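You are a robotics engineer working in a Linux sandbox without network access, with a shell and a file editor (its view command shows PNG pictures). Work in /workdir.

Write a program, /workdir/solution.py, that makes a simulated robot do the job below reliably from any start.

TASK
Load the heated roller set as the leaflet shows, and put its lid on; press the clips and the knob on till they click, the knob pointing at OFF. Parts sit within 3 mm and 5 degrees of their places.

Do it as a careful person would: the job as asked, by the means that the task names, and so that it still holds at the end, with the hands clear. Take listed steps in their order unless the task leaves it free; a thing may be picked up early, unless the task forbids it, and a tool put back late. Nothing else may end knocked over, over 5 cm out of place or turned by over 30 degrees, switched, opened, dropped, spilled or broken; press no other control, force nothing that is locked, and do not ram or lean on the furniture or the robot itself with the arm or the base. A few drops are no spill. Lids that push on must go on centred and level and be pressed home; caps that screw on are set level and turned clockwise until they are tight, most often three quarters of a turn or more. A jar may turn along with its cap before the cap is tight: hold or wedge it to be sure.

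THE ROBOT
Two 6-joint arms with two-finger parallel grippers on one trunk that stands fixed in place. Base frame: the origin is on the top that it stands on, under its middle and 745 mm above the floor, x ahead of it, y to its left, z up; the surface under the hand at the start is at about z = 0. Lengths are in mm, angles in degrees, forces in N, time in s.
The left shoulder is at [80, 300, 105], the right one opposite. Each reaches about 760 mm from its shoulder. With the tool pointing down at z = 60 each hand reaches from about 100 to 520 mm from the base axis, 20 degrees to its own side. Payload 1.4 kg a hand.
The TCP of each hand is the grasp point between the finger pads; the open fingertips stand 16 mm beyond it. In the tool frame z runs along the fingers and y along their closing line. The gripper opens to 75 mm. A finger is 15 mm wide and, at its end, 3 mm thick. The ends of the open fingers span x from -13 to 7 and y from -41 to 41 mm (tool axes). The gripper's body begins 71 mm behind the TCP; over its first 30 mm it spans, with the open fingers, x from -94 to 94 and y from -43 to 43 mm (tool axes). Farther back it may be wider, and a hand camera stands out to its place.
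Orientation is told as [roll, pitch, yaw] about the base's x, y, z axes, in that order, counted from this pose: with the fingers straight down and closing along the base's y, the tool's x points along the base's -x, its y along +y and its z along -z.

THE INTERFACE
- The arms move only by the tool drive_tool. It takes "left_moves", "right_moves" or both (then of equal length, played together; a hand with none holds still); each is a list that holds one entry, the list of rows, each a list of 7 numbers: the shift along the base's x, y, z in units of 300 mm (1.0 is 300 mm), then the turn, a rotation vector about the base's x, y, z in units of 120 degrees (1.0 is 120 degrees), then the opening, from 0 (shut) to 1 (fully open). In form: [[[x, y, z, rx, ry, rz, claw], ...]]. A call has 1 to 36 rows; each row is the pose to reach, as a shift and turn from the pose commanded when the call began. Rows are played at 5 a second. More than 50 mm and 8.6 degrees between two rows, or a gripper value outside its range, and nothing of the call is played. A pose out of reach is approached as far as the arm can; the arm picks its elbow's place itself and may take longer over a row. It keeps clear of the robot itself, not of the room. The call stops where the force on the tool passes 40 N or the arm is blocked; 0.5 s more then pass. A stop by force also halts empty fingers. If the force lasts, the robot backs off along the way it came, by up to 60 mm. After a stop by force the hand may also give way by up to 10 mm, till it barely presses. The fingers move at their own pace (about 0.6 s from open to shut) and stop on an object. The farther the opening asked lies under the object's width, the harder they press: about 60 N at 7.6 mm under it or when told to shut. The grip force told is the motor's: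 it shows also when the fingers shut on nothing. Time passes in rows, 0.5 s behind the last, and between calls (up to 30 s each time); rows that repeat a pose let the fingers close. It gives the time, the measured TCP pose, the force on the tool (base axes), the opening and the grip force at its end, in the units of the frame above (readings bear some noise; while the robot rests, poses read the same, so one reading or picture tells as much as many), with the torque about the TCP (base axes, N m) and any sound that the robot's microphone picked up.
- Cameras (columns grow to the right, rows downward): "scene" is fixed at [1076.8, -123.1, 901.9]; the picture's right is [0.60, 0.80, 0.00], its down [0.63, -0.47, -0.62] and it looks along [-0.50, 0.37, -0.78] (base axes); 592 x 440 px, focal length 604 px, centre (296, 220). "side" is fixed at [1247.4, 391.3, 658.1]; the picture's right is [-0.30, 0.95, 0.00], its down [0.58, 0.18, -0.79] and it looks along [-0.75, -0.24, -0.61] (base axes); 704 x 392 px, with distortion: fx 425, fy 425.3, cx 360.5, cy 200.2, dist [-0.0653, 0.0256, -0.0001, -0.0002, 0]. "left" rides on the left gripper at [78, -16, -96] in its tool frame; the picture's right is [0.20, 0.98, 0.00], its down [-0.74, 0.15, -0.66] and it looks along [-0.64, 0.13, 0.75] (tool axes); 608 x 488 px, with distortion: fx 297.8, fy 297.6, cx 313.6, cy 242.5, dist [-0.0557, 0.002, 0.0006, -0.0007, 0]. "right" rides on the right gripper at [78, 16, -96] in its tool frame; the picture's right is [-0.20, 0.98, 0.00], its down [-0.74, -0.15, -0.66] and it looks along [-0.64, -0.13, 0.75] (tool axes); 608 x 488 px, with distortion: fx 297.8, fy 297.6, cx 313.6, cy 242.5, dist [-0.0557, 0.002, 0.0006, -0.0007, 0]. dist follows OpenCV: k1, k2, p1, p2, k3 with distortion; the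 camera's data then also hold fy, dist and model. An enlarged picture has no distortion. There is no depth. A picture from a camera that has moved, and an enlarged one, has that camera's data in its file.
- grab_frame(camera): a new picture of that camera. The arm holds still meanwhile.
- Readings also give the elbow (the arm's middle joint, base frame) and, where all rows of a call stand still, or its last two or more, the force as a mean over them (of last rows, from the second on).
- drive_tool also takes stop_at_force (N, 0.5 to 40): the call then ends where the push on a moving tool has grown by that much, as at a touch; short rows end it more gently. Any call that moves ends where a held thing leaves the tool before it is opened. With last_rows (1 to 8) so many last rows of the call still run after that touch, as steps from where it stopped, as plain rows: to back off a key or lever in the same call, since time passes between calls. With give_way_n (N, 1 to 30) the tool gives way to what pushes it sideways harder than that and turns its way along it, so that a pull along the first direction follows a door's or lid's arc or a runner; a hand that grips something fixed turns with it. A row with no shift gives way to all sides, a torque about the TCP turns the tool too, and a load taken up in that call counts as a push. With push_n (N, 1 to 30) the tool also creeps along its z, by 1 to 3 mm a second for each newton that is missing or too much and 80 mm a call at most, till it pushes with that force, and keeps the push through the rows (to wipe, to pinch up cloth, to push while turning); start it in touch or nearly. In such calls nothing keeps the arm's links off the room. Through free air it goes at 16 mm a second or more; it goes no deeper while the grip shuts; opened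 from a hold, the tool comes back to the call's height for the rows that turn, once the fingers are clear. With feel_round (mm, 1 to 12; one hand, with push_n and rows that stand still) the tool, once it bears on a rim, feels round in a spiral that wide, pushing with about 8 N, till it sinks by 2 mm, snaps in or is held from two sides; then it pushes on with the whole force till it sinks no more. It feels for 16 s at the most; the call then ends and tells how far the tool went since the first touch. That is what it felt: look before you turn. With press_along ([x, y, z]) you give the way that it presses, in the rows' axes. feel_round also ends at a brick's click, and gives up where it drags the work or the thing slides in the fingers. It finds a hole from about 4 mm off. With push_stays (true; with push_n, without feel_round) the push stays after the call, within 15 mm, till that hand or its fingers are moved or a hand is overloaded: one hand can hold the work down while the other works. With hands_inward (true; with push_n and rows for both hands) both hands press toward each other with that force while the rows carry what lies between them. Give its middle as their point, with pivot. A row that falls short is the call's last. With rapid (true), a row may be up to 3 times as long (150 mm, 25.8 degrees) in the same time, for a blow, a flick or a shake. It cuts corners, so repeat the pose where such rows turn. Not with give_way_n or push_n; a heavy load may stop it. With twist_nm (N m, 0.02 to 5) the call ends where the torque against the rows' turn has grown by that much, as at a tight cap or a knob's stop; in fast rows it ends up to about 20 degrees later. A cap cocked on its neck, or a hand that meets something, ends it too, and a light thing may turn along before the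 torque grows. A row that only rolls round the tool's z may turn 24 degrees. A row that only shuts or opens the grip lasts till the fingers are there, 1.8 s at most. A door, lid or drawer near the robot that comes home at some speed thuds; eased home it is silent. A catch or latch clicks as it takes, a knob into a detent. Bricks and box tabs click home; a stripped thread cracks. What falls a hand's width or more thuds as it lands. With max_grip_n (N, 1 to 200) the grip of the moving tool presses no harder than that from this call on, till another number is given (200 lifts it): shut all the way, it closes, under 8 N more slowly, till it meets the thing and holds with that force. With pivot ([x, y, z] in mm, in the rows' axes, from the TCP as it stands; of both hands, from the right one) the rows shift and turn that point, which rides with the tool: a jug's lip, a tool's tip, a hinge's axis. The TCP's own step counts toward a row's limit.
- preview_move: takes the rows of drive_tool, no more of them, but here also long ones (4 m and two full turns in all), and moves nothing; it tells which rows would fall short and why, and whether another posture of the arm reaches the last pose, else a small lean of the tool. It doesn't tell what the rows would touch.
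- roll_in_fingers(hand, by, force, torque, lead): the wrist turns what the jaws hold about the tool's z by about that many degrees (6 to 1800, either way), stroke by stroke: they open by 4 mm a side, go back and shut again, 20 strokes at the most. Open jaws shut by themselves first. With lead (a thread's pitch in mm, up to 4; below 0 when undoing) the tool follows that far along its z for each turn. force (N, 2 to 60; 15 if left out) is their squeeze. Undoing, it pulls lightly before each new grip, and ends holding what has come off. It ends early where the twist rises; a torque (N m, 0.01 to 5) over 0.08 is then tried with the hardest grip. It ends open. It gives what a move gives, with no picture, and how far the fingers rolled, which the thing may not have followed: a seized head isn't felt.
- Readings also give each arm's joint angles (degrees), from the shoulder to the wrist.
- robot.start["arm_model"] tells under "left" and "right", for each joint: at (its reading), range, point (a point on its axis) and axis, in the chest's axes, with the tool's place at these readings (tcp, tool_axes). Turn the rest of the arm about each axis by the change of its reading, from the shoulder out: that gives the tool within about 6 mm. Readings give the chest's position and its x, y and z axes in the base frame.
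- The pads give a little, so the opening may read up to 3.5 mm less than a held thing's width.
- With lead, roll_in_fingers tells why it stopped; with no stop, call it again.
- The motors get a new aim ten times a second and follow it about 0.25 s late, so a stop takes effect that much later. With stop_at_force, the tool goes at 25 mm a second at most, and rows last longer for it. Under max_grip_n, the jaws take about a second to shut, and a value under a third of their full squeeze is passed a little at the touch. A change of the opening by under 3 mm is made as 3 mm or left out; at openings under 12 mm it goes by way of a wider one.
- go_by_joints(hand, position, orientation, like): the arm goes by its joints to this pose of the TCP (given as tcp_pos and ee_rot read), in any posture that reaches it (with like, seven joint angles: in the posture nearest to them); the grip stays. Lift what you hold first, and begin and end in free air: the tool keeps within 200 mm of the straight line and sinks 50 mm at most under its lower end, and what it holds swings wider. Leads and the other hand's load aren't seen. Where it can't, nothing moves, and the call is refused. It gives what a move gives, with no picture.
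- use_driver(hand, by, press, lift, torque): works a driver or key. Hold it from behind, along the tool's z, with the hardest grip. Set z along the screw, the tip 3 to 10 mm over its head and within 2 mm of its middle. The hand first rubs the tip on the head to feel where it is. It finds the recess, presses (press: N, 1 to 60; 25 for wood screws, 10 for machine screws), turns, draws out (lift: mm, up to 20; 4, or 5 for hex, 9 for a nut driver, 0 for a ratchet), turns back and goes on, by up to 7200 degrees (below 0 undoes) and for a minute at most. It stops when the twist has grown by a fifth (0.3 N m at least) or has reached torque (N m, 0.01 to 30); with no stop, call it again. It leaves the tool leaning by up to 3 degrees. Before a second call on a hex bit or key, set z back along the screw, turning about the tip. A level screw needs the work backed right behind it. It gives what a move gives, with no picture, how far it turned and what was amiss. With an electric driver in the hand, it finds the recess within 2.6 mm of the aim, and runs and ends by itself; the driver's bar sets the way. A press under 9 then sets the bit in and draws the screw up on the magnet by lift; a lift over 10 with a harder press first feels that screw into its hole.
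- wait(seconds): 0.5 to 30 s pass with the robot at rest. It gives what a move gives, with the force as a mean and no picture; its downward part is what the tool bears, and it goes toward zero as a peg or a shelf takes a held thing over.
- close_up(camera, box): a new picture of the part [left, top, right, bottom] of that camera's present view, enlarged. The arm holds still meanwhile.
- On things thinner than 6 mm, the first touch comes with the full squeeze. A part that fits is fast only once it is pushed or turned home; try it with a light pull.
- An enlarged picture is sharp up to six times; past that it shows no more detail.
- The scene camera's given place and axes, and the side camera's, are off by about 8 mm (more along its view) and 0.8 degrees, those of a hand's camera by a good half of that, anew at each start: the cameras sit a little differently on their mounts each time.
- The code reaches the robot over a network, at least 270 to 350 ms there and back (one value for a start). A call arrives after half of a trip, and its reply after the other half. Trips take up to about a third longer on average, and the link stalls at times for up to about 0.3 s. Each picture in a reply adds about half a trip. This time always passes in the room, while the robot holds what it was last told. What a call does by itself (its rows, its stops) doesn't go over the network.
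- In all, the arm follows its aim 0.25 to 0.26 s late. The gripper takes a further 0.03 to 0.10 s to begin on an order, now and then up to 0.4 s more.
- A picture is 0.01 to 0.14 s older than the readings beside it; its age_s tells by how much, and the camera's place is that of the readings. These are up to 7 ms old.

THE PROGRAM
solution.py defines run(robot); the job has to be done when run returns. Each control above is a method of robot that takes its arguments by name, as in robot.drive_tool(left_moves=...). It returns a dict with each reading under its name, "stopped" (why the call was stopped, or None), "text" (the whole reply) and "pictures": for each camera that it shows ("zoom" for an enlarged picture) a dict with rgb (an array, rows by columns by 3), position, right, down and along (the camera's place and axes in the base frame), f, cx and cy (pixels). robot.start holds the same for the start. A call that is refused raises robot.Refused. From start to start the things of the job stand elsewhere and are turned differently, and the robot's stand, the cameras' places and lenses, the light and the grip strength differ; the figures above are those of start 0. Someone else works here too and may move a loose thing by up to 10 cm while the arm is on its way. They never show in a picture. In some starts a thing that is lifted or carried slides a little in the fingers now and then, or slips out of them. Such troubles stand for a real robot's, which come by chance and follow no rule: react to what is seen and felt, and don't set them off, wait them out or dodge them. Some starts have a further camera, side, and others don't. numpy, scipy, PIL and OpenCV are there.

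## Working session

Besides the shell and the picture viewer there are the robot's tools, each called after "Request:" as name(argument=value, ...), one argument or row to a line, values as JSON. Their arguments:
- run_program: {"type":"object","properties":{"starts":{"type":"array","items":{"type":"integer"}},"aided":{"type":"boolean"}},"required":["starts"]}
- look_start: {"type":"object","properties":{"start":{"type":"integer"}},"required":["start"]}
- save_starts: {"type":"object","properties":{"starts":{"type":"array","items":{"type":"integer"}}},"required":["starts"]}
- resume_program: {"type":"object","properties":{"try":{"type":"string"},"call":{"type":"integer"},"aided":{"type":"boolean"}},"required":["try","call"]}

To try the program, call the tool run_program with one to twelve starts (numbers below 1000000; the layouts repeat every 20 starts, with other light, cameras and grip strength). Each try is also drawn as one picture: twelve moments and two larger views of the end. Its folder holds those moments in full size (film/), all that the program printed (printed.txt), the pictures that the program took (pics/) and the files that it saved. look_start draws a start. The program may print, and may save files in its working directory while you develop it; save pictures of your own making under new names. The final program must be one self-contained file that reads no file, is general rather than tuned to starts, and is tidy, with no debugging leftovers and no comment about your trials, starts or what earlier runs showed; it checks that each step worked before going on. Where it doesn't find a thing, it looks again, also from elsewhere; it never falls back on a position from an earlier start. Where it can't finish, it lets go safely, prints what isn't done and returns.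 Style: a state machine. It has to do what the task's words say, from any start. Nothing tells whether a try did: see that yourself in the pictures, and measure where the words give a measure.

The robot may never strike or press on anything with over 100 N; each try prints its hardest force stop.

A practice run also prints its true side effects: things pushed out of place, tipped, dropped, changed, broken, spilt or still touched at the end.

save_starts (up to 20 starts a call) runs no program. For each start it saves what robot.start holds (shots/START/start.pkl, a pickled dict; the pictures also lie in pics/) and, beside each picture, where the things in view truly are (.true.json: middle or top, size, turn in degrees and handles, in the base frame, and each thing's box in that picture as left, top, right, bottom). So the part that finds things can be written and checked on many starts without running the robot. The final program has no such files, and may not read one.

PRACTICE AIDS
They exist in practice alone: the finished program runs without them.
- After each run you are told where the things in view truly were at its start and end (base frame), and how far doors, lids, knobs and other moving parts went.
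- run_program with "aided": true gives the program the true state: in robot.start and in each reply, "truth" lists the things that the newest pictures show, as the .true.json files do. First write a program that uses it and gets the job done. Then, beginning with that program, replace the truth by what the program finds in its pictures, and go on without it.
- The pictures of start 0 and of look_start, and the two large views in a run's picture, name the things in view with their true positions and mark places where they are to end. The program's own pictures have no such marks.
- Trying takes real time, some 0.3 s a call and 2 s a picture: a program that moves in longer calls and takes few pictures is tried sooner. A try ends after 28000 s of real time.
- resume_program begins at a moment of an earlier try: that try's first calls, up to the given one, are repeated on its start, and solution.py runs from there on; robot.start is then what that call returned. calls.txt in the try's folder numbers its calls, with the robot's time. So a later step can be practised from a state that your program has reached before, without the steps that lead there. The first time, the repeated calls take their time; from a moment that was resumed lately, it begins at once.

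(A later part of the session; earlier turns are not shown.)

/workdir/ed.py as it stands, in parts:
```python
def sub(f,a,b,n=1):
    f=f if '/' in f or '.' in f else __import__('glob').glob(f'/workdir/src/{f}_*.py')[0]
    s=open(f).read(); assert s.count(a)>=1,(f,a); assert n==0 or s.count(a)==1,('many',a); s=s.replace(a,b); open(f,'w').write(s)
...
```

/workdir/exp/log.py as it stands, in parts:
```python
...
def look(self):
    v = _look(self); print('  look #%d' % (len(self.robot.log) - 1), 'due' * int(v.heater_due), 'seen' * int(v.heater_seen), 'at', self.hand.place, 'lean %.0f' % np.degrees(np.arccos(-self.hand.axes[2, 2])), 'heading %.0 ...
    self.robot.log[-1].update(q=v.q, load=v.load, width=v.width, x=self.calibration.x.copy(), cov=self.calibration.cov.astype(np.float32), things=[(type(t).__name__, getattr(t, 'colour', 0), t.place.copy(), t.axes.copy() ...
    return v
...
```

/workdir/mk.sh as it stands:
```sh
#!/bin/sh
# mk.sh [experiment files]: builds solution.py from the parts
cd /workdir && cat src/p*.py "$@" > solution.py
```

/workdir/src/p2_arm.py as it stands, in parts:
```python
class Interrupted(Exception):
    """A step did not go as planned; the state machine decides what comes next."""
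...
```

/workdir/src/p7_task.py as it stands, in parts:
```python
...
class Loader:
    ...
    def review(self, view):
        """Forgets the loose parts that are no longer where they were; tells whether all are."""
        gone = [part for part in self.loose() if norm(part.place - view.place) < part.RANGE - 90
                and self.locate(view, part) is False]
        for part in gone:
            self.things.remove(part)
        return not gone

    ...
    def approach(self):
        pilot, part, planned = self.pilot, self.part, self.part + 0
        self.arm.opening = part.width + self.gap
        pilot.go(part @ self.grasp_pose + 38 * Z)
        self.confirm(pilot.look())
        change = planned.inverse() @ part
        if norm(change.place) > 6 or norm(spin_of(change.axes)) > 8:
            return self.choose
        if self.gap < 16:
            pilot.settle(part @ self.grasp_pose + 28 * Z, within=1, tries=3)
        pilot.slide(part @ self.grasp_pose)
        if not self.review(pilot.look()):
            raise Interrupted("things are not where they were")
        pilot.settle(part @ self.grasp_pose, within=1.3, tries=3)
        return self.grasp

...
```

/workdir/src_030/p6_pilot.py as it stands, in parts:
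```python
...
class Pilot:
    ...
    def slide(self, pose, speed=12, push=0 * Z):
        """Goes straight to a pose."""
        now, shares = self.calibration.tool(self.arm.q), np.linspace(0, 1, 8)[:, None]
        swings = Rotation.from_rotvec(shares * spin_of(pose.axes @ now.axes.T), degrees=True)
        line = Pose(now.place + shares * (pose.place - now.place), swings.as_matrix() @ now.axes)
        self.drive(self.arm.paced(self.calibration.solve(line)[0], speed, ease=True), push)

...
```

```bash
cd /workdir && python3 - <<'EOF'
from ed import *
sub('p7','''        pilot.slide(part @ self.grasp_pose)
        if not self.review(pilot.look()):''','''        pilot.slide(part @ self.grasp_pose)
        if self.hand.place[2] > (part @ self.grasp_pose).place[2] + 14:
            raise Interrupted(f"a finger landed beside the {part.name}")
        if not self.review(pilot.look()):''')
EOF
sed -i "s/^RESUME = .*/RESUME = None/" exp/log.py
cat src/p1_kin.py src/p2_arm.py; cat mocks.sh
```

```text
"""Loads the heated roller set with the left arm: rollers, clips, knob, lid.

Lengths are in mm, angles in degrees and forces in N.
"""
from functools import cached_property, partial
from itertools import islice, product

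import cv2
import numpy as np
from scipy.spatial.transform import Rotation

X, Y, Z = np.eye(3)
SHOULDER, WRIST = np.eye(6)[[1, 3]]


def turn(axis, degrees):
    """Rotation matrices about the x, y or z axis (0, 1, 2)."""
    angle = np.radians(degrees)
    i, j = (axis + 1) % 3, (axis + 2) % 3
    m = np.zeros(np.shape(angle) + (3, 3))
    m[..., axis, axis] = 1
    m[..., i, i] = m[..., j, j] = np.cos(angle)
    m[..., j, i] = np.sin(angle)
    m[..., i, j] = -np.sin(angle)
    return m


def spin(vector):
    """Rotation matrix of a rotation vector."""
    return cv2.Rodrigues(np.radians(np.asarray(vector, float)))[0]


def spin_of(matrix):
    return Rotation.from_matrix(matrix).as_rotvec(degrees=True)


def hand_axes(heading, lean, roll=0.0):
    """Tool axes with the fingers leaning toward a heading and the camera under them."""
    return turn(2, heading) @ turn(1, 180 - np.asarray(lean, float)) @ turn(2, roll)


def bearing(vector):
    return np.degrees(np.arctan2(vector[1], vector[0]))


def wrap(degrees, period=360):
    return (degrees + period / 2) % period - period / 2


def norm(vectors):
    return np.linalg.norm(vectors, axis=-1)


class Kinematics:
    """Closed-form kinematics of the left arm, measured off the robot's own model."""

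    USED = [0, 1, 3, 4, 5, 6]
    MASSES = np.array([1.2, 1.0, 0.45, 1.1])

    def __init__(self, start):
        model = start["arm_model"]["left"]
        at = np.array(model["at"])[self.USED]
        chest = np.array(start["chest position"])
        points = np.array(model["point"])[self.USED] + chest
        self.limits = np.array(model["range"])[self.USED] + [3, -3]
        self.base = points[0] * [1, 1, 0]
        flat = (points - self.base) @ turn(2, -at[0])
        self.shoulder = flat[1] * [1, 0, 1]
        upper, fore, wrist = np.diff(flat[1:5], axis=0)
        self.bend = bearing(fore[[2, 0]]) - at[1] - at[2]
        along = turn(1, at[1:4].sum())[:, 2]
        self.links = np.array([norm(upper), norm(fore), wrist @ along])
        pivot = self.base + turn(2, -at[0]) @ (flat[3] + self.links[2] * along)
        self.tool = np.array(model["tool_axes"]) @ (np.array(model["tcp"]) + chest - pivot)
        self.limits[2, 0] = 5 - self.bend

    def chain(self, q):
        """The six joints' points and axes, and the tool's place and axes."""
        yaw = turn(2, -q[..., 0])
        pitch = np.cumsum(q[..., 1:4], -1) + [0, self.bend, 0]
        steps = self.links[:, None] * turn(1, pitch)[..., 2]
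        flat = np.concatenate([0 * steps[..., :1, :], np.cumsum(steps, -2)], -2) + self.shoulder
        joints = self.base + flat @ np.swapaxes(yaw, -1, -2)
        wrist = yaw @ turn(1, pitch[..., 2])
        axes = wrist @ turn(0, 90 - q[..., 4]) @ turn(2, -q[..., 5])
        side = yaw[..., 1]
        lines = np.stack([-yaw[..., 2], side, side, side, -wrist[..., 0], -axes[..., 2]], -2)
        points = joints[..., [0, 0, 1, 2, 3, 3], :]
        points[..., 0, :] = self.base
        return points, lines, joints[..., 3, :] + axes @ self.tool, axes

    def pose(self, q):
        return self.chain(q)[2:]

    def jacobian(self, q, point=None):
        """Shift of a point on the tool, and the tool's turn, for a degree of each joint."""
        points, lines, place, _ = self.chain(q)
        point = place if point is None else point
        return np.vstack([np.radians(np.cross(lines, point - points)).T, lines.T])

    def weight(self, q):
        """The torque of the arm's own weight about each joint, in N m."""
        points, lines, _, axes = self.chain(q)
        middles = np.stack([points[..., 1:3, :].mean(-2), points[..., 2:4, :].mean(-2),
                            points[..., 4, :], points[..., 4, :] + 40 * axes[..., 2]], -2)
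        arms = middles[..., None, :, :] - points[..., :, None, :]
        levers = (np.cross(arms, -Z) * lines[..., :, None, :]).sum(-1)
        carried = np.arange(4) >= np.array([0, 0, 1, 2, 3, 3])[:, None]
        return 0.00981 * (levers * carried) @ self.MASSES

    def solve(self, place, axes, margin=0):
        """Joint angles for tool poses, and by how much (mm or degrees) each is out of reach."""
        pivot = place - axes @ self.tool - self.base
        yaw = -np.degrees(np.arctan2(pivot[..., 1], pivot[..., 0]))
        m = turn(2, yaw) @ axes
        pitch = np.degrees(np.arctan2(m[..., 0, 2], m[..., 2, 2]))
        pitch = wrap(pitch - 150) + 150
        upper, fore, wrist = self.links
        out = norm(pivot[..., :2]) - self.shoulder[0] - wrist * np.sin(np.radians(pitch))
        up = pivot[..., 2] - self.shoulder[2] - wrist * np.cos(np.radians(pitch))
        span = np.hypot(out, up)
        elbow = np.arccos(np.clip((span ** 2 - upper ** 2 - fore ** 2) / (2 * upper * fore), -1, 1))
        elbow = np.maximum(elbow, np.radians(self.limits[2, 0] + self.bend + margin))
        reached = np.array([fore * np.sin(elbow), upper + fore * np.cos(elbow)])
        shoulder = np.degrees(np.arctan2(out, up) - np.arctan2(*reached))
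        elbow = np.degrees(elbow) - self.bend
        q = np.stack([yaw, shoulder, elbow, pitch - shoulder - elbow,
                      90 + np.degrees(np.arcsin(np.clip(m[..., 1, 2], -1, 1))),
                      -np.degrees(np.arctan2(m[..., 1, 0], m[..., 1, 1]))], -1)
        kept = np.clip(q, *self.limits.T)
        return kept, abs(span - np.hypot(*reached)) + abs(q - kept).max(-1)


class Interrupted(Exception):
    """A step did not go as planned; the state machine decides what comes next."""


class HeaterLost(Interrupted):
    """The heater is not where it was."""


class Arm:
    """Drives the soft joints, adding to each aim what friction will take off it.

    All joint angles here are readings, not true angles.
    """

    STIFFNESS = np.radians([80, 80, 80, 10, 10, 10])
    FRICTION = np.array([[0.6, 0.25, 0.05, 1.0, 1.1, 0.8], [0.6, 0.75, 0.5, 1.0, 1.1, 0.8]])
    FRICTION_PER_LOAD = np.array([0, 0.13, 0.15, 0.2, 0.2, 0.2])
    SCATTER = np.array([0.07, 0.2, 0.35, 0.25, 0.12, 0.13])
    LAG_ROWS = np.array([0.3, 0.3, 0.3, 0.7, 0.7, 0.7])
    MAX_OPENING = 75.0

    def __init__(self, robot):
        self.robot = robot
        self.kin = Kinematics(robot.start)
        self.friction = self.FRICTION.copy()
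        self.opening, self.payload = self.MAX_OPENING, 0.0
        self.clicked = False
        self.read(robot.start)
        self.aim = self.q
        self.aim_known = False

    def read(self, reply):
        self.width = reply["left_gripper_width"]
        self.force = np.array(reply["left_contact_force"])
        self.reply = reply
        self.clicked |= any(word in str(reply.get("heard")) for word in ("snap", "click"))
        rough = np.array(reply["left_joint angles"])[self.kin.USED]
        self.q = self.sharpen(rough, reply["left_tcp_pos"], self.kin.pose(rough)[1], 1.0)

    def sharpen(self, q, place, axes, trust):
        """Joint angles near q that fit a reported tool pose."""
        for _ in range(2):
            now, now_axes = self.kin.pose(q)
            scale = np.repeat([0.3, 1 / trust], 3)
            jacobian = self.kin.jacobian(q) * scale[:, None]
            miss = np.r_[place - now, spin_of(axes @ now_axes.T)] * scale
            q = q + np.linalg.solve(jacobian.T @ jacobian + 0.3 * np.eye(6), jacobian.T @ miss)
        return q

    def strides(self, path, shift):
        """The length of each step of a joint path in rows that shift the tool so far at most."""
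        places, axes = self.kin.pose(path)
        swings = norm(spin_of(axes[1:] @ np.swapaxes(axes[:-1], 1, 2)))
        return np.maximum(norm(np.diff(places, axis=0)) / shift, swings / 7.2)

    def send(self, aims):
        """Plays joint aims as rows; returns why the arm was stopped, if it was."""
        rows = [self.aim]
        for aim in np.clip(aims, *self.kin.limits.T):
            parts = int(10.6 * self.strides(np.linspace(rows[-1], aim, 13), 42).max()) + 1
            rows += list(np.linspace(rows[-1], aim, parts + 1)[1:])
        for first in range(1, len(rows), 36):
            chunk = np.array(rows[first:first + 36])
            origin, origin_axes = self.kin.pose(self.aim)
            places, axes = self.kin.pose(chunk)
            table = np.c_[(places - origin) / 300, spin_of(axes @ origin_axes.T) / 120,
                          np.full(len(chunk), min(self.opening / self.MAX_OPENING, 1))]
            self.read(self.robot.drive_tool(left_moves=[table.tolist()]))
            self.aim = chunk[-1]
            if self.reply["stopped"] or "out of reach" in self.reply["text"]:
                self.aim, self.aim_known = self.q, False
                return self.reply["stopped"] or "a pose was out of reach"
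        return None

    def anchor(self, q):
        """Goes to q by an absolute order, after which the aim is known again."""
        place, axes = self.kin.pose(q)
        angles = Rotation.from_matrix(axes @ turn(1, 180)).as_euler("xyz", degrees=True)
        self.read(self.robot.go_by_joints(hand="left", position=place.tolist(),
                                          orientation=angles.tolist()))
        self.aim, self.aim_known = q, True

    def load(self):
        """The torque that the arm's weight and the motors leave on each joint's friction."""
        return self.kin.weight(self.q) - self.STIFFNESS * (self.aim - self.q)

    def offsets(self, q, ways, push):
        """What to add to the aim for joints to slide their ways (0: to rest) and to push."""
        grown = self.FRICTION_PER_LOAD * abs(self.kin.weight(q))
        rising, falling = self.friction[0] + grown, self.friction[1] + grown
        points, lines, place, _ = self.kin.chain(q)
        torque = np.cross(lines, place[..., None, :] - points) @ (push + self.payload * Z) / 1000
        return (rising - falling) / 2 + ways * (rising + falling) / 2 + torque / self.STIFFNESS

    def follow(self, path, push=0 * Z, learn=False):
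        """Follows joint angles, one row each, and comes to rest with the joints unstrained.

        In free air it may learn from how far each joint fell short.
        """
        path = np.vstack([self.q, path])
        steps = np.diff(path, axis=0)
        way, run, ways = np.zeros(6), np.zeros(6), []
        for step in steps:
            run = np.where(step * run > 0, run + step, step)
            way = np.where(abs(run) > 0.05, np.sign(run), way)
            ways.append(way)
        leads = self.LAG_ROWS * (steps[1:] + steps[:-1]) / 2
        rows = np.vstack([path[0], path[1:-1] + leads, [path[-1]] * 4])
        ways = np.array([ways[0], *ways, way, way, 0 * way])
        stopped = self.send(rows + self.offsets(rows, ways, push))
        if learn and not stopped:
            joints = np.flatnonzero(abs(run) > (0.05 if len(steps) == 1 else 1))
            short = np.clip((path[-1] - self.q) * way, -0.6, 0.6)
            stuck = (self.q - path[0]) * way < 0.04
            gain = np.where(stuck, 1, 0.35 if len(steps) == 1 else 0.15)
            self.friction[(way[joints] < 0).astype(int), joints] += (gain * short)[joints]
            self.friction = np.clip(self.friction, self.FRICTION - 0.7, self.FRICTION + 0.9)
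        return stopped

    def paced(self, path, speed, ease=False):
        """Resamples a dense joint path into rows, at a tool speed in mm a row."""
        total = np.r_[0, np.cumsum(self.strides(path, speed) + 1e-6)]
        shares = np.ones(int(np.ceil(total[-1] + ease)))
        if ease:
            shares[-2:] = [0.65, 0.3][-len(shares):]
        marks = np.cumsum(shares) / shares.sum() * total[-1]
        return np.stack([np.interp(marks, total, joint) for joint in path.T], -1)

    def grip(self, opening):
        self.opening = float(np.clip(opening, 0, self.MAX_OPENING))
        self.send([self.aim])
#!/bin/sh
# mocks.sh starts... : runs the mock, two at a time; output in /tmp/m_N.txt
for s in "$@"; do echo $s; done | xargs -P 2 -I{} sh -c 'OMP_NUM_THREADS=1 OPENBLAS_NUM_THREADS=1 DRY=/tmp/dry{} timeout 500 python3 sim.py {} exp/log.py $PATCH > /tmp/m_{}.txt 2>&1'
for s in "$@"; do echo "== $s set_downs $(grep -c '] set_down' /tmp/m_$s.txt) touches $(grep -c 'SIM touch' /tmp/m_$s.txt) "; grep -E '^(hook|pinch|swept)' /tmp/m_$s.txt | cut -c1-170; tail -2 /tmp/m_$s.txt | cut -c1-250; done
```

```bash
cd /workdir && timeout 560 ./mocks.sh 2 7 2>&1 | tail -14; ./mk.sh exp/log.py; grep -n '^RESUME' solution.py; rm -rf src_032; cp -r src src_032
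```

```text
hook [-37.4  93.4   0. ]
pinch [245.2 127.6   9.2] [ 2.7 64.3 44.   0.3 80.1 -3.4] lack 0.0
pinch [244.7 127.9   9.4] [ 2.7 64.2 44.1  0.3 80.2 -3.4] lack 0.0
pinch [245.3 128.    9.2] [ 2.7 64.5 43.6  0.5 80.2 -3.4] lack 0.0
t 835.6500000000002 troubles ['left 0']
sim time 836 pics 137 calls 451 cpu 60
== 7 set_downs 3 touches 8 
pinch [274.6  39.8   9.1] [ 5.3 73.  22.8 16.1 61.8 -8.6] lack 132.3
hook [-37.4  93.4   0. ]
pinch [252.1 127.8   9.4] [ 3.3 67.9 36.1 -0.8 84.7  0.4] lack 2.7
pinch [252.  127.9   9.5] [ 3.3 67.9 35.9 -0.5 84.8  0.4] lack 2.8
pinch [252.6 127.9   9.2] [ 3.3 68.2 35.4 -0.3 84.8  0.4] lack 3.2
t 846.25 troubles ['left 0']
sim time 846 pics 140 calls 460 cpu 58
2179:RESUME = None
```

Request:
run_program(
  starts=[80,82,84,85,87,90,91,92,93,94,96,99],
  aided=true,
)

```text
start 80: the program ran to its end; ended at 1066 s after 532 calls; force stops 0; side effects: none; picture: runs/032_start80/film.png
truly, at the start (base frame, mm): roller heater middle [552.0, 121.0, 53.0], turned -179.0 degrees; large roller middle [345.0, 258.0, 40.0], turned -179.0 degrees; large roller middle [280.0, 191.0, 40.0], turned -179.0 degrees; large roller middle [215.0, 124.0, 40.0], turned -179.0 degrees; roller lid middle [827.0, 166.0, 57.0], turned -89.0 degrees; large roller middle [348.0, 60.0, 40.0], turned -179.0 degrees; medium roller middle [279.0, 257.0, 40.0], turned -179.0 degrees; medium roller middle [214.0, 190.0, 40.0], turned -179.0 degrees; medium roller middle [347.0, 126.0, 40.0], turned -179.0 degrees; medium roller middle [282.0, 59.0, 40.0], turned -179.0 degrees; small roller middle [213.0, 256.0, 40.0], turned -179.0 degrees; small roller middle [346.0, 192.0, 40.0], turned -179.0 degrees; small roller middle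 [281.0, 125.0, 40.0], turned -179.0 degrees; small roller middle [217.0, 58.0, 40.0], turned -179.0 degrees; roller clip middle [670.0, 268.0, 27.0], turned -174.0 degrees; roller clip middle [610.0, 267.0, 27.0], turned 173.0 degrees
truly, at the end (base frame, mm): roller heater middle [542.0, 87.0, 53.0], turned 179.0 degrees; large roller middle [657.0, 32.0, 82.0], turned -164.0 degrees; large roller middle [605.0, 34.0, 82.0], turned 149.0 degrees; large roller middle [501.0, 36.0, 82.0], turned -129.0 degrees; roller lid middle [581.0, 86.0, 99.0], turned -1.0 degrees; large roller middle [553.0, 35.0, 82.0], turned 143.0 degrees; medium roller middle [659.0, 85.0, 82.0], turned -123.0 degrees; medium roller middle [502.0, 88.0, 82.0], turned -106.0 degrees; medium roller middle [554.0, 87.0, 82.0], turned -133.0 degrees; medium roller middle [606.0, 86.0, 82.0], turned -170.0 degrees; small roller middle [504.0, 140.0, 82.0], turned 104.0 degrees; small roller middle [556.0, 138.0, 82.0], turned -177.0 degrees; small roller middle [608.0, 138.0, 82.0], turned -142.0 degrees; small roller middle [659.0, 137.0, 82.0], turned -148.0 degrees; roller clip middle [425.0, 120.0, 69.0], turned 180.0 degrees; roller clip middle [424.0, 86.0, 69.0], turned 179.0 degrees
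t 1065.4 troubles ['left 0']

start 82: the program ran to its end; ended at 1098 s after 554 calls; force stops 0; side effects: none; picture: runs/032_start82/film.png
truly, at the start (base frame, mm): roller heater middle [548.0, 119.0, 53.0], turned 180.0 degrees; large roller middle [343.0, 260.0, 40.0], turned 180.0 degrees; large roller middle [277.0, 194.0, 40.0], turned 180.0 degrees; large roller middle [211.0, 129.0, 40.0], turned 180.0 degrees; roller lid middle [823.0, 159.0, 57.0], turned -90.0 degrees; large roller middle [343.0, 62.0, 40.0], turned 180.0 degrees; medium roller middle [277.0, 260.0, 40.0], turned 180.0 degrees; medium roller middle [211.0, 195.0, 40.0], turned 180.0 degrees; medium roller middle [343.0, 128.0, 40.0], turned 180.0 degrees; medium roller middle [277.0, 62.0, 40.0], turned 180.0 degrees; small roller middle [211.0, 261.0, 40.0], turned 180.0 degrees; small roller middle [343.0, 194.0, 40.0], turned 180.0 degrees; small roller middle [277.0, 128.0, 40.0], turned 180.0 degrees; small roller middle [211.0, 63.0, 40.0], turned 180.0 degrees; roller clip middle [668.0, 264.0, 27.0], turned -175.0 degrees; roller clip middle [608.0, 264.0, 27.0], turned 172.0 degrees
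truly, at the end (base frame, mm): roller heater middle [548.0, 120.0, 53.0], turned 180.0 degrees; large roller middle [664.0, 67.0, 82.0], turned 175.0 degrees; large roller middle [508.0, 68.0, 82.0], turned 146.0 degrees; large roller middle [611.0, 67.0, 82.0], turned -123.0 degrees; roller lid middle [585.0, 119.0, 99.0], turned 0.0 degrees; large roller middle [559.0, 68.0, 82.0], turned 150.0 degrees; medium roller middle [663.0, 119.0, 82.0], turned -131.0 degrees; medium roller middle [508.0, 120.0, 82.0], turned -123.0 degrees; medium roller middle [560.0, 120.0, 82.0], turned -126.0 degrees; medium roller middle [612.0, 120.0, 82.0], turned 146.0 degrees; small roller middle [508.0, 172.0, 82.0], turned 106.0 degrees; small roller middle [560.0, 171.0, 82.0], turned -177.0 degrees; small roller middle [612.0, 172.0, 82.0], turned -158.0 degrees; small roller middle [664.0, 171.0, 82.0], turned -139.0 degrees; roller clip middle [430.0, 150.0, 69.0], turned -180.0 degrees; roller clip middle [430.0, 116.0, 69.0], turned -180.0 degrees
t 1097.5 troubles ['left 0']

start 84: the program ran to its end; ended at 1020 s after 521 calls; force stops 0; side effects: none; picture: runs/032_start84/film.png
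truly, at the start (base frame, mm): roller heater middle [553.0, 117.0, 53.0], turned -178.0 degrees; large roller middle [343.0, 249.0, 40.0], turned -178.0 degrees; large roller middle [280.0, 180.0, 40.0], turned -178.0 degrees; large roller middle [216.0, 112.0, 40.0], turned -178.0 degrees; roller lid middle [827.0, 167.0, 57.0], turned -88.0 degrees; large roller middle [351.0, 51.0, 40.0], turned -178.0 degrees; medium roller middle [277.0, 246.0, 40.0], turned -178.0 degrees; medium roller middle [214.0, 178.0, 40.0], turned -178.0 degrees; medium roller middle [348.0, 117.0, 40.0], turned -178.0 degrees; medium roller middle [285.0, 48.0, 40.0], turned -178.0 degrees; small roller middle [211.0, 244.0, 40.0], turned -178.0 degrees; small roller middle [346.0, 183.0, 40.0], turned -178.0 degrees; small roller middle [282.0, 114.0, 40.0], turned -178.0 degrees; small roller middle [219.0, 46.0, 40.0], turned -178.0 degrees; roller clip middle [668.0, 266.0, 27.0], turned -173.0 degrees; roller clip middle [608.0, 264.0, 27.0], turned 174.0 degrees
truly, at the end (base frame, mm): roller heater middle [553.0, 117.0, 53.0], turned -178.0 degrees; large roller middle [619.0, 67.0, 82.0], turned -120.0 degrees; large roller middle [567.0, 65.0, 82.0], turned 135.0 degrees; large roller middle [671.0, 69.0, 82.0], turned -147.0 degrees; roller lid middle [591.0, 117.0, 99.0], turned 2.0 degrees; large roller middle [515.0, 64.0, 82.0], turned 119.0 degrees; medium roller middle [669.0, 121.0, 82.0], turned -112.0 degrees; medium roller middle [514.0, 115.0, 82.0], turned -114.0 degrees; medium roller middle [617.0, 119.0, 82.0], turned -127.0 degrees; medium roller middle [566.0, 118.0, 82.0], turned 152.0 degrees; small roller middle [512.0, 167.0, 82.0], turned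 117.0 degrees; small roller middle [564.0, 169.0, 82.0], turned -173.0 degrees; small roller middle [615.0, 171.0, 82.0], turned -165.0 degrees; small roller middle [668.0, 173.0, 82.0], turned -131.0 degrees; roller clip middle [434.0, 142.0, 69.0], turned -178.0 degrees; roller clip middle [436.0, 108.0, 69.0], turned -178.0 degrees
t 1020.3 troubles ['left 0']

start 85: the program ran to its end; ended at 1124 s after 565 calls; force stops 0; side effects: none; picture: runs/032_start85/film.png
truly, at the start (base frame, mm): roller heater middle [544.0, 125.0, 53.0], turned 179.0 degrees; large roller middle [341.0, 268.0, 40.0], turned 179.0 degrees; large roller middle [274.0, 203.0, 40.0], turned 179.0 degrees; large roller middle [208.0, 138.0, 40.0], turned 179.0 degrees; roller lid middle [820.0, 162.0, 57.0], turned -91.0 degrees; large roller middle [339.0, 70.0, 40.0], turned 179.0 degrees; medium roller middle [275.0, 269.0, 40.0], turned 179.0 degrees; medium roller middle [208.0, 204.0, 40.0], turned 179.0 degrees; medium roller middle [339.0, 136.0, 40.0], turned 179.0 degrees; medium roller middle [273.0, 71.0, 40.0], turned 179.0 degrees; small roller middle [209.0, 270.0, 40.0], turned 179.0 degrees; small roller middle [340.0, 202.0, 40.0], turned 179.0 degrees; small roller middle [274.0, 137.0, 40.0], turned 179.0 degrees; small roller middle [207.0, 72.0, 40.0], turned 179.0 degrees; roller clip middle [666.0, 269.0, 27.0], turned -176.0 degrees; roller clip middle [606.0, 269.0, 27.0], turned 171.0 degrees
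truly, at the end (base frame, mm): roller heater middle [536.0, 96.0, 53.0], turned 178.0 degrees; large roller middle [650.0, 41.0, 82.0], turned -169.0 degrees; large roller middle [598.0, 42.0, 82.0], turned 148.0 degrees; large roller middle [495.0, 45.0, 82.0], turned -139.0 degrees; roller lid middle [575.0, 94.0, 99.0], turned -2.0 degrees; large roller middle [547.0, 44.0, 82.0], turned 132.0 degrees; medium roller middle [600.0, 94.0, 82.0], turned 144.0 degrees; medium roller middle [653.0, 92.0, 82.0], turned -119.0 degrees; medium roller middle [496.0, 97.0, 82.0], turned 175.0 degrees; medium roller middle [548.0, 96.0, 82.0], turned -119.0 degrees; small roller middle [498.0, 149.0, 82.0], turned -103.0 degrees; small roller middle [550.0, 148.0, 82.0], turned 178.0 degrees; small roller middle [653.0, 145.0, 82.0], turned -165.0 degrees; small roller middle [602.0, 146.0, 82.0], turned -146.0 degrees; roller clip middle [419.0, 129.0, 69.0], turned 179.0 degrees; roller clip middle [418.0, 95.0, 69.0], turned 179.0 degrees
t 1123.6 troubles ['the heater is not where it was', 'the arm was stopped: stopped in row 7 (left ', 'the arm was stopped: stopped in row 7 (left ', 'left 0']

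start 87: the program ran to its end; ended at 1293 s after 667 calls; force stops 2, the hardest at 40 N; side effects: none; picture: runs/032_start87/film.png
truly, at the start (base frame, mm): roller heater middle [551.0, 112.0, 53.0], turned 180.0 degrees; large roller middle [347.0, 253.0, 40.0], turned 180.0 degrees; large roller middle [280.0, 187.0, 40.0], turned 180.0 degrees; large roller middle [214.0, 121.0, 40.0], turned 180.0 degrees; roller lid middle [826.0, 151.0, 57.0], turned -90.0 degrees; large roller middle [346.0, 55.0, 40.0], turned 180.0 degrees; medium roller middle [281.0, 253.0, 40.0], turned 180.0 degrees; medium roller middle [214.0, 187.0, 40.0], turned 180.0 degrees; medium roller middle [346.0, 121.0, 40.0], turned 180.0 degrees; medium roller middle [280.0, 55.0, 40.0], turned 180.0 degrees; small roller middle [215.0, 253.0, 40.0], turned 180.0 degrees; small roller middle [346.0, 187.0, 40.0], turned 180.0 degrees; small roller middle [280.0, 121.0, 40.0], turned 180.0 degrees; small roller middle [214.0, 55.0, 40.0], turned 180.0 degrees; roller clip middle [672.0, 257.0, 27.0], turned -175.0 degrees; roller clip middle [612.0, 257.0, 27.0], turned 172.0 degrees
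truly, at the end (base frame, mm): roller heater middle [551.0, 112.0, 53.0], turned 180.0 degrees; large roller middle [667.0, 59.0, 82.0], turned -155.0 degrees; large roller middle [562.0, 60.0, 82.0], turned 134.0 degrees; large roller middle [511.0, 60.0, 82.0], turned -123.0 degrees; roller lid middle [588.0, 113.0, 99.0], turned 0.0 degrees; large roller middle [614.0, 60.0, 82.0], turned 142.0 degrees; medium roller middle [667.0, 112.0, 82.0], turned -124.0 degrees; medium roller middle [511.0, 112.0, 82.0], turned -111.0 degrees; medium roller middle [562.0, 112.0, 82.0], turned -123.0 degrees; medium roller middle [615.0, 112.0, 82.0], turned -172.0 degrees; small roller middle [511.0, 164.0, 82.0], turned -100.0 degrees; small roller middle [563.0, 164.0, 82.0], turned -167.0 degrees; small roller middle [615.0, 164.0, 82.0], turned -144.0 degrees; small roller middle [667.0, 163.0, 82.0], turned -128.0 degrees; roller clip middle [433.0, 142.0, 69.0], turned 180.0 degrees; roller clip middle [433.0, 108.0, 69.0], turned 180.0 degrees
t 1292.5 troubles ['the arm was stopped: stopped in row 5 (left ', 'the arm was stopped: stopped in row 5 (left ', 'a finger landed on the clip', 'left 0']

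start 90: the program ran to its end; ended at 1087 s after 553 calls; force stops 0; side effects: none; picture: runs/032_start90/film.png
truly, at the start (base frame, mm): roller heater middle [554.0, 125.0, 53.0], turned -179.0 degrees; large roller middle [347.0, 262.0, 40.0], turned -179.0 degrees; large roller middle [282.0, 195.0, 40.0], turned -179.0 degrees; large roller middle [216.0, 128.0, 40.0], turned -179.0 degrees; roller lid middle [828.0, 169.0, 57.0], turned -89.0 degrees; large roller middle [349.0, 64.0, 40.0], turned -179.0 degrees; medium roller middle [281.0, 261.0, 40.0], turned -179.0 degrees; medium roller middle [216.0, 194.0, 40.0], turned -179.0 degrees; medium roller middle [348.0, 130.0, 40.0], turned -179.0 degrees; medium roller middle [283.0, 63.0, 40.0], turned -179.0 degrees; small roller middle [215.0, 260.0, 40.0], turned -179.0 degrees; small roller middle [347.0, 196.0, 40.0], turned -179.0 degrees; small roller middle [282.0, 129.0, 40.0], turned -179.0 degrees; small roller middle [217.0, 62.0, 40.0], turned -179.0 degrees; roller clip middle [671.0, 271.0, 27.0], turned -174.0 degrees; roller clip middle [611.0, 271.0, 27.0], turned 173.0 degrees
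truly, at the end (base frame, mm): roller heater middle [554.0, 125.0, 53.0], turned -179.0 degrees; large roller middle [670.0, 75.0, 82.0], turned -139.0 degrees; large roller middle [514.0, 73.0, 82.0], turned 132.0 degrees; large roller middle [619.0, 73.0, 82.0], turned -120.0 degrees; roller lid middle [593.0, 124.0, 99.0], turned 1.0 degrees; large roller middle [567.0, 73.0, 82.0], turned 149.0 degrees; medium roller middle [670.0, 126.0, 82.0], turned -120.0 degrees; medium roller middle [566.0, 125.0, 82.0], turned -117.0 degrees; medium roller middle [618.0, 125.0, 82.0], turned -116.0 degrees; medium roller middle [513.0, 124.0, 82.0], turned -127.0 degrees; small roller middle [513.0, 176.0, 82.0], turned -132.0 degrees; small roller middle [565.0, 177.0, 82.0], turned -177.0 degrees; small roller middle [669.0, 178.0, 82.0], turned -160.0 degrees; small roller middle [617.0, 178.0, 82.0], turned -123.0 degrees; roller clip middle [435.0, 153.0, 69.0], turned -179.0 degrees; roller clip middle [436.0, 119.0, 69.0], turned -178.0 degrees
t 1087.1 troubles ['a finger landed on the clip', 'left 0']

start 91: the program ran to its end; ended at 1116 s after 549 calls; force stops 0; side effects: none; picture: runs/032_start91/film.png
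truly, at the start (base frame, mm): roller heater middle [552.0, 132.0, 53.0], turned 178.0 degrees; large roller middle [351.0, 277.0, 40.0], turned 178.0 degrees; large roller middle [283.0, 213.0, 40.0], turned 178.0 degrees; large roller middle [215.0, 149.0, 40.0], turned 178.0 degrees; roller lid middle [828.0, 164.0, 57.0], turned -92.0 degrees; large roller middle [345.0, 79.0, 40.0], turned 178.0 degrees; medium roller middle [285.0, 279.0, 40.0], turned 178.0 degrees; medium roller middle [217.0, 215.0, 40.0], turned 178.0 degrees; medium roller middle [347.0, 145.0, 40.0], turned 178.0 degrees; medium roller middle [279.0, 81.0, 40.0], turned 178.0 degrees; small roller middle [219.0, 280.0, 40.0], turned 178.0 degrees; small roller middle [349.0, 211.0, 40.0], turned 178.0 degrees; small roller middle [281.0, 147.0, 40.0], turned 178.0 degrees; small roller middle [213.0, 83.0, 40.0], turned 178.0 degrees; roller clip middle [676.0, 273.0, 27.0], turned -177.0 degrees; roller clip middle [616.0, 275.0, 27.0], turned 170.0 degrees
truly, at the end (base frame, mm): roller heater middle [552.0, 132.0, 53.0], turned 179.0 degrees; large roller middle [666.0, 76.0, 82.0], turned -124.0 degrees; large roller middle [510.0, 80.0, 82.0], turned 146.0 degrees; large roller middle [562.0, 79.0, 82.0], turned -114.0 degrees; roller lid middle [589.0, 130.0, 99.0], turned -2.0 degrees; large roller middle [615.0, 77.0, 82.0], turned 147.0 degrees; medium roller middle [564.0, 131.0, 82.0], turned 160.0 degrees; medium roller middle [668.0, 129.0, 82.0], turned 115.0 degrees; medium roller middle [512.0, 133.0, 82.0], turned 172.0 degrees; medium roller middle [616.0, 130.0, 82.0], turned -126.0 degrees; small roller middle [513.0, 185.0, 82.0], turned 136.0 degrees;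 small roller middle [669.0, 181.0, 82.0], turned 166.0 degrees; small roller middle [565.0, 183.0, 82.0], turned -164.0 degrees; small roller middle [617.0, 182.0, 82.0], turned -137.0 degrees; roller clip middle [435.0, 165.0, 69.0], turned 179.0 degrees; roller clip middle [434.0, 131.0, 69.0], turned 179.0 degrees
t 1116.1 troubles ['the fingers did not close on the large rolle', 'left 0']

start 92: the program ran to its end; ended at 1048 s after 534 calls; force stops 0; side effects: none; picture: runs/032_start92/film.png
truly, at the start (base frame, mm): roller heater middle [548.0, 119.0, 53.0], turned -179.0 degrees; large roller middle [341.0, 256.0, 40.0], turned -179.0 degrees; large roller middle [276.0, 190.0, 40.0], turned -179.0 degrees; large roller middle [211.0, 123.0, 40.0], turned -179.0 degrees; roller lid middle [823.0, 162.0, 57.0], turned -89.0 degrees; large roller middle [344.0, 58.0, 40.0], turned -179.0 degrees; medium roller middle [275.0, 256.0, 40.0], turned -179.0 degrees; medium roller middle [210.0, 189.0, 40.0], turned -179.0 degrees; medium roller middle [343.0, 124.0, 40.0], turned -179.0 degrees; medium roller middle [278.0, 58.0, 40.0], turned -179.0 degrees; small roller middle [209.0, 255.0, 40.0], turned -179.0 degrees; small roller middle [342.0, 190.0, 40.0], turned -179.0 degrees; small roller middle [277.0, 124.0, 40.0], turned -179.0 degrees; small roller middle [212.0, 57.0, 40.0], turned -179.0 degrees; roller clip middle [666.0, 265.0, 27.0], turned -174.0 degrees; roller clip middle [606.0, 265.0, 27.0], turned 173.0 degrees
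truly, at the end (base frame, mm): roller heater middle [548.0, 119.0, 53.0], turned -179.0 degrees; large roller middle [664.0, 68.0, 82.0], turned -156.0 degrees; large roller middle [613.0, 68.0, 82.0], turned -122.0 degrees; large roller middle [508.0, 67.0, 82.0], turned -132.0 degrees; roller lid middle [586.0, 119.0, 99.0], turned 0.0 degrees; large roller middle [561.0, 67.0, 82.0], turned 143.0 degrees; medium roller middle [665.0, 120.0, 82.0], turned -122.0 degrees; medium roller middle [560.0, 119.0, 82.0], turned -123.0 degrees; medium roller middle [611.0, 120.0, 82.0], turned -113.0 degrees; medium roller middle [508.0, 118.0, 82.0], turned -119.0 degrees; small roller middle [508.0, 171.0, 82.0], turned 116.0 degrees; small roller middle [560.0, 171.0, 82.0], turned -171.0 degrees; small roller middle [612.0, 171.0, 82.0], turned -149.0 degrees; small roller middle [664.0, 172.0, 82.0], turned -144.0 degrees; roller clip middle [430.0, 147.0, 69.0], turned -179.0 degrees; roller clip middle [430.0, 113.0, 69.0], turned -179.0 degrees
t 1048.0 troubles ['things are not where they were', 'left 0']

start 93: the program ran to its end; ended at 1055 s after 540 calls; force stops 0; side effects: none; picture: runs/032_start93/film.png
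truly, at the start (base frame, mm): roller heater middle [550.0, 142.0, 53.0], turned 180.0 degrees; large roller middle [345.0, 282.0, 40.0], turned -180.0 degrees; large roller middle [279.0, 216.0, 40.0], turned 180.0 degrees; large roller middle [213.0, 150.0, 40.0], turned 180.0 degrees; roller lid middle [825.0, 182.0, 57.0], turned -90.0 degrees; large roller middle [345.0, 84.0, 40.0], turned 180.0 degrees; medium roller middle [279.0, 282.0, 40.0], turned -180.0 degrees; medium roller middle [213.0, 216.0, 40.0], turned 180.0 degrees; medium roller middle [345.0, 150.0, 40.0], turned 180.0 degrees; medium roller middle [279.0, 84.0, 40.0], turned 180.0 degrees; small roller middle [213.0, 282.0, 40.0], turned -180.0 degrees; small roller middle [345.0, 216.0, 40.0], turned 180.0 degrees; small roller middle [279.0, 150.0, 40.0], turned 180.0 degrees; small roller middle [213.0, 84.0, 40.0], turned 180.0 degrees; roller clip middle [670.0, 287.0, 27.0], turned -175.0 degrees; roller clip middle [610.0, 287.0, 27.0], turned 172.0 degrees
truly, at the end (base frame, mm): roller heater middle [550.0, 142.0, 53.0], turned 180.0 degrees; large roller middle [666.0, 90.0, 82.0], turned -158.0 degrees; large roller middle [615.0, 90.0, 82.0], turned 154.0 degrees; large roller middle [510.0, 90.0, 82.0], turned 102.0 degrees; roller lid middle [588.0, 141.0, 99.0], turned -180.0 degrees; large roller middle [562.0, 91.0, 82.0], turned 155.0 degrees; medium roller middle [666.0, 142.0, 82.0], turned -132.0 degrees; medium roller middle [510.0, 142.0, 82.0], turned -121.0 degrees; medium roller middle [562.0, 141.0, 82.0], turned -124.0 degrees; medium roller middle [614.0, 142.0, 82.0], turned -170.0 degrees; small roller middle [510.0, 194.0, 82.0], turned -109.0 degrees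; small roller middle [562.0, 194.0, 82.0], turned -169.0 degrees; small roller middle [666.0, 195.0, 82.0], turned -164.0 degrees; small roller middle [614.0, 194.0, 82.0], turned -125.0 degrees; roller clip middle [432.0, 172.0, 69.0], turned -179.0 degrees; roller clip middle [432.0, 138.0, 69.0], turned 180.0 degrees
t 1055.1 troubles ['a finger landed on the clip', 'left 0']

start 94: the program ran to its end; ended at 1146 s after 584 calls; force stops 0; side effects: none; picture: runs/032_start94/film.png
truly, at the start (base frame, mm): roller heater middle [550.0, 142.0, 53.0], turned 180.0 degrees; large roller middle [345.0, 282.0, 40.0], turned -180.0 degrees; large roller middle [279.0, 216.0, 40.0], turned 180.0 degrees; large roller middle [213.0, 150.0, 40.0], turned 180.0 degrees; roller lid middle [825.0, 182.0, 57.0], turned -90.0 degrees; large roller middle [345.0, 84.0, 40.0], turned 180.0 degrees; medium roller middle [279.0, 282.0, 40.0], turned -180.0 degrees; medium roller middle [213.0, 216.0, 40.0], turned 180.0 degrees; medium roller middle [345.0, 150.0, 40.0], turned 180.0 degrees; medium roller middle [279.0, 84.0, 40.0], turned 180.0 degrees; small roller middle [213.0, 282.0, 40.0], turned -180.0 degrees; small roller middle [345.0, 216.0, 40.0], turned 180.0 degrees; small roller middle [279.0, 150.0, 40.0], turned 180.0 degrees; small roller middle [213.0, 84.0, 40.0], turned 180.0 degrees; roller clip middle [670.0, 287.0, 27.0], turned -175.0 degrees; roller clip middle [610.0, 287.0, 27.0], turned 172.0 degrees
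truly, at the end (base frame, mm): roller heater middle [550.0, 142.0, 53.0], turned -180.0 degrees; large roller middle [666.0, 90.0, 82.0], turned -153.0 degrees; large roller middle [510.0, 89.0, 82.0], turned 117.0 degrees; large roller middle [562.0, 90.0, 82.0], turned -126.0 degrees; roller lid middle [587.0, 141.0, 99.0], turned 0.0 degrees; large roller middle [614.0, 90.0, 82.0], turned 142.0 degrees; medium roller middle [562.0, 142.0, 82.0], turned 147.0 degrees; medium roller middle [666.0, 142.0, 82.0], turned 123.0 degrees; medium roller middle [614.0, 142.0, 82.0], turned 176.0 degrees; medium roller middle [511.0, 142.0, 82.0], turned -127.0 degrees; small roller middle [510.0, 194.0, 82.0], turned 131.0 degrees; small roller middle [562.0, 194.0, 82.0], turned 179.0 degrees; small roller middle [666.0, 194.0, 82.0], turned -176.0 degrees; small roller middle [614.0, 194.0, 82.0], turned -148.0 degrees; roller clip middle [432.0, 172.0, 69.0], turned -179.0 degrees; roller clip middle [432.0, 138.0, 69.0], turned -179.0 degrees
t 1145.5 troubles ['left 0']

start 96: the program ran to its end; ended at 1146 s after 545 calls; force stops 0; side effects: none; picture: runs/032_start96/film.png
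truly, at the start (base frame, mm): roller heater middle [550.0, 142.0, 53.0], turned 180.0 degrees; large roller middle [345.0, 282.0, 40.0], turned -180.0 degrees; large roller middle [279.0, 216.0, 40.0], turned 180.0 degrees; large roller middle [213.0, 150.0, 40.0], turned 180.0 degrees; roller lid middle [825.0, 182.0, 57.0], turned -90.0 degrees; large roller middle [345.0, 84.0, 40.0], turned 180.0 degrees; medium roller middle [279.0, 282.0, 40.0], turned -180.0 degrees; medium roller middle [213.0, 216.0, 40.0], turned 180.0 degrees; medium roller middle [345.0, 150.0, 40.0], turned 180.0 degrees; medium roller middle [279.0, 84.0, 40.0], turned 180.0 degrees; small roller middle [213.0, 282.0, 40.0], turned -180.0 degrees; small roller middle [345.0, 216.0, 40.0], turned 180.0 degrees; small roller middle [279.0, 150.0, 40.0], turned 180.0 degrees; small roller middle [213.0, 84.0, 40.0], turned 180.0 degrees; roller clip middle [670.0, 287.0, 27.0], turned -175.0 degrees; roller clip middle [610.0, 287.0, 27.0], turned 172.0 degrees
truly, at the end (base frame, mm): roller heater middle [550.0, 142.0, 53.0], turned -180.0 degrees; large roller middle [666.0, 90.0, 82.0], turned 175.0 degrees; large roller middle [509.0, 90.0, 82.0], turned 145.0 degrees; large roller middle [614.0, 90.0, 82.0], turned -121.0 degrees; roller lid middle [588.0, 141.0, 99.0], turned 0.0 degrees; large roller middle [562.0, 90.0, 82.0], turned 148.0 degrees; medium roller middle [614.0, 142.0, 82.0], turned 146.0 degrees; medium roller middle [665.0, 142.0, 82.0], turned 124.0 degrees; medium roller middle [510.0, 142.0, 82.0], turned -176.0 degrees; medium roller middle [562.0, 142.0, 82.0], turned -105.0 degrees; small roller middle [511.0, 194.0, 82.0], turned 118.0 degrees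; small roller middle [563.0, 194.0, 82.0], turned -171.0 degrees; small roller middle [666.0, 194.0, 82.0], turned -171.0 degrees; small roller middle [615.0, 194.0, 82.0], turned -140.0 degrees; roller clip middle [432.0, 172.0, 69.0], turned 179.0 degrees; roller clip middle [432.0, 138.0, 69.0], turned -180.0 degrees
t 1146.2 troubles ['the medium roller is not where it was', 'left 0']

start 99: the program ran to its end; ended at 1128 s after 570 calls; force stops 0; side effects: none; picture: runs/032_start99/film.png
truly, at the start (base frame, mm): roller heater middle [550.0, 142.0, 53.0], turned 180.0 degrees; large roller middle [345.0, 282.0, 40.0], turned -180.0 degrees; large roller middle [279.0, 216.0, 40.0], turned 180.0 degrees; large roller middle [213.0, 150.0, 40.0], turned 180.0 degrees; roller lid middle [825.0, 182.0, 57.0], turned -90.0 degrees; large roller middle [345.0, 84.0, 40.0], turned 180.0 degrees; medium roller middle [279.0, 282.0, 40.0], turned -180.0 degrees; medium roller middle [213.0, 216.0, 40.0], turned 180.0 degrees; medium roller middle [345.0, 150.0, 40.0], turned 180.0 degrees; medium roller middle [279.0, 84.0, 40.0], turned 180.0 degrees; small roller middle [213.0, 282.0, 40.0], turned -180.0 degrees; small roller middle [345.0, 216.0, 40.0], turned 180.0 degrees; small roller middle [279.0, 150.0, 40.0], turned 180.0 degrees; small roller middle [213.0, 84.0, 40.0], turned 180.0 degrees; roller clip middle [670.0, 287.0, 27.0], turned -175.0 degrees; roller clip middle [610.0, 287.0, 27.0], turned 172.0 degrees
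truly, at the end (base frame, mm): roller heater middle [550.0, 142.0, 53.0], turned -180.0 degrees; large roller middle [666.0, 90.0, 82.0], turned -131.0 degrees; large roller middle [613.0, 90.0, 82.0], turned 147.0 degrees; large roller middle [510.0, 89.0, 82.0], turned 101.0 degrees; roller lid middle [588.0, 141.0, 99.0], turned -180.0 degrees; large roller middle [562.0, 90.0, 82.0], turned 153.0 degrees; medium roller middle [562.0, 142.0, 82.0], turned 139.0 degrees; medium roller middle [666.0, 142.0, 82.0], turned -116.0 degrees; medium roller middle [510.0, 142.0, 82.0], turned 169.0 degrees; medium roller middle [614.0, 142.0, 82.0], turned -122.0 degrees; small roller middle [510.0, 194.0, 82.0], turned 99.0 degrees; small roller middle [614.0, 194.0, 82.0], turned -179.0 degrees; small roller middle [666.0, 194.0, 82.0], turned -157.0 degrees; small roller middle [562.0, 194.0, 82.0], turned -123.0 degrees; roller clip middle [432.0, 172.0, 69.0], turned -179.0 degrees; roller clip middle [432.0, 138.0, 69.0], turned 180.0 degrees
t 1127.5 troubles ['the hand does not come to its place', 'left 0']
```

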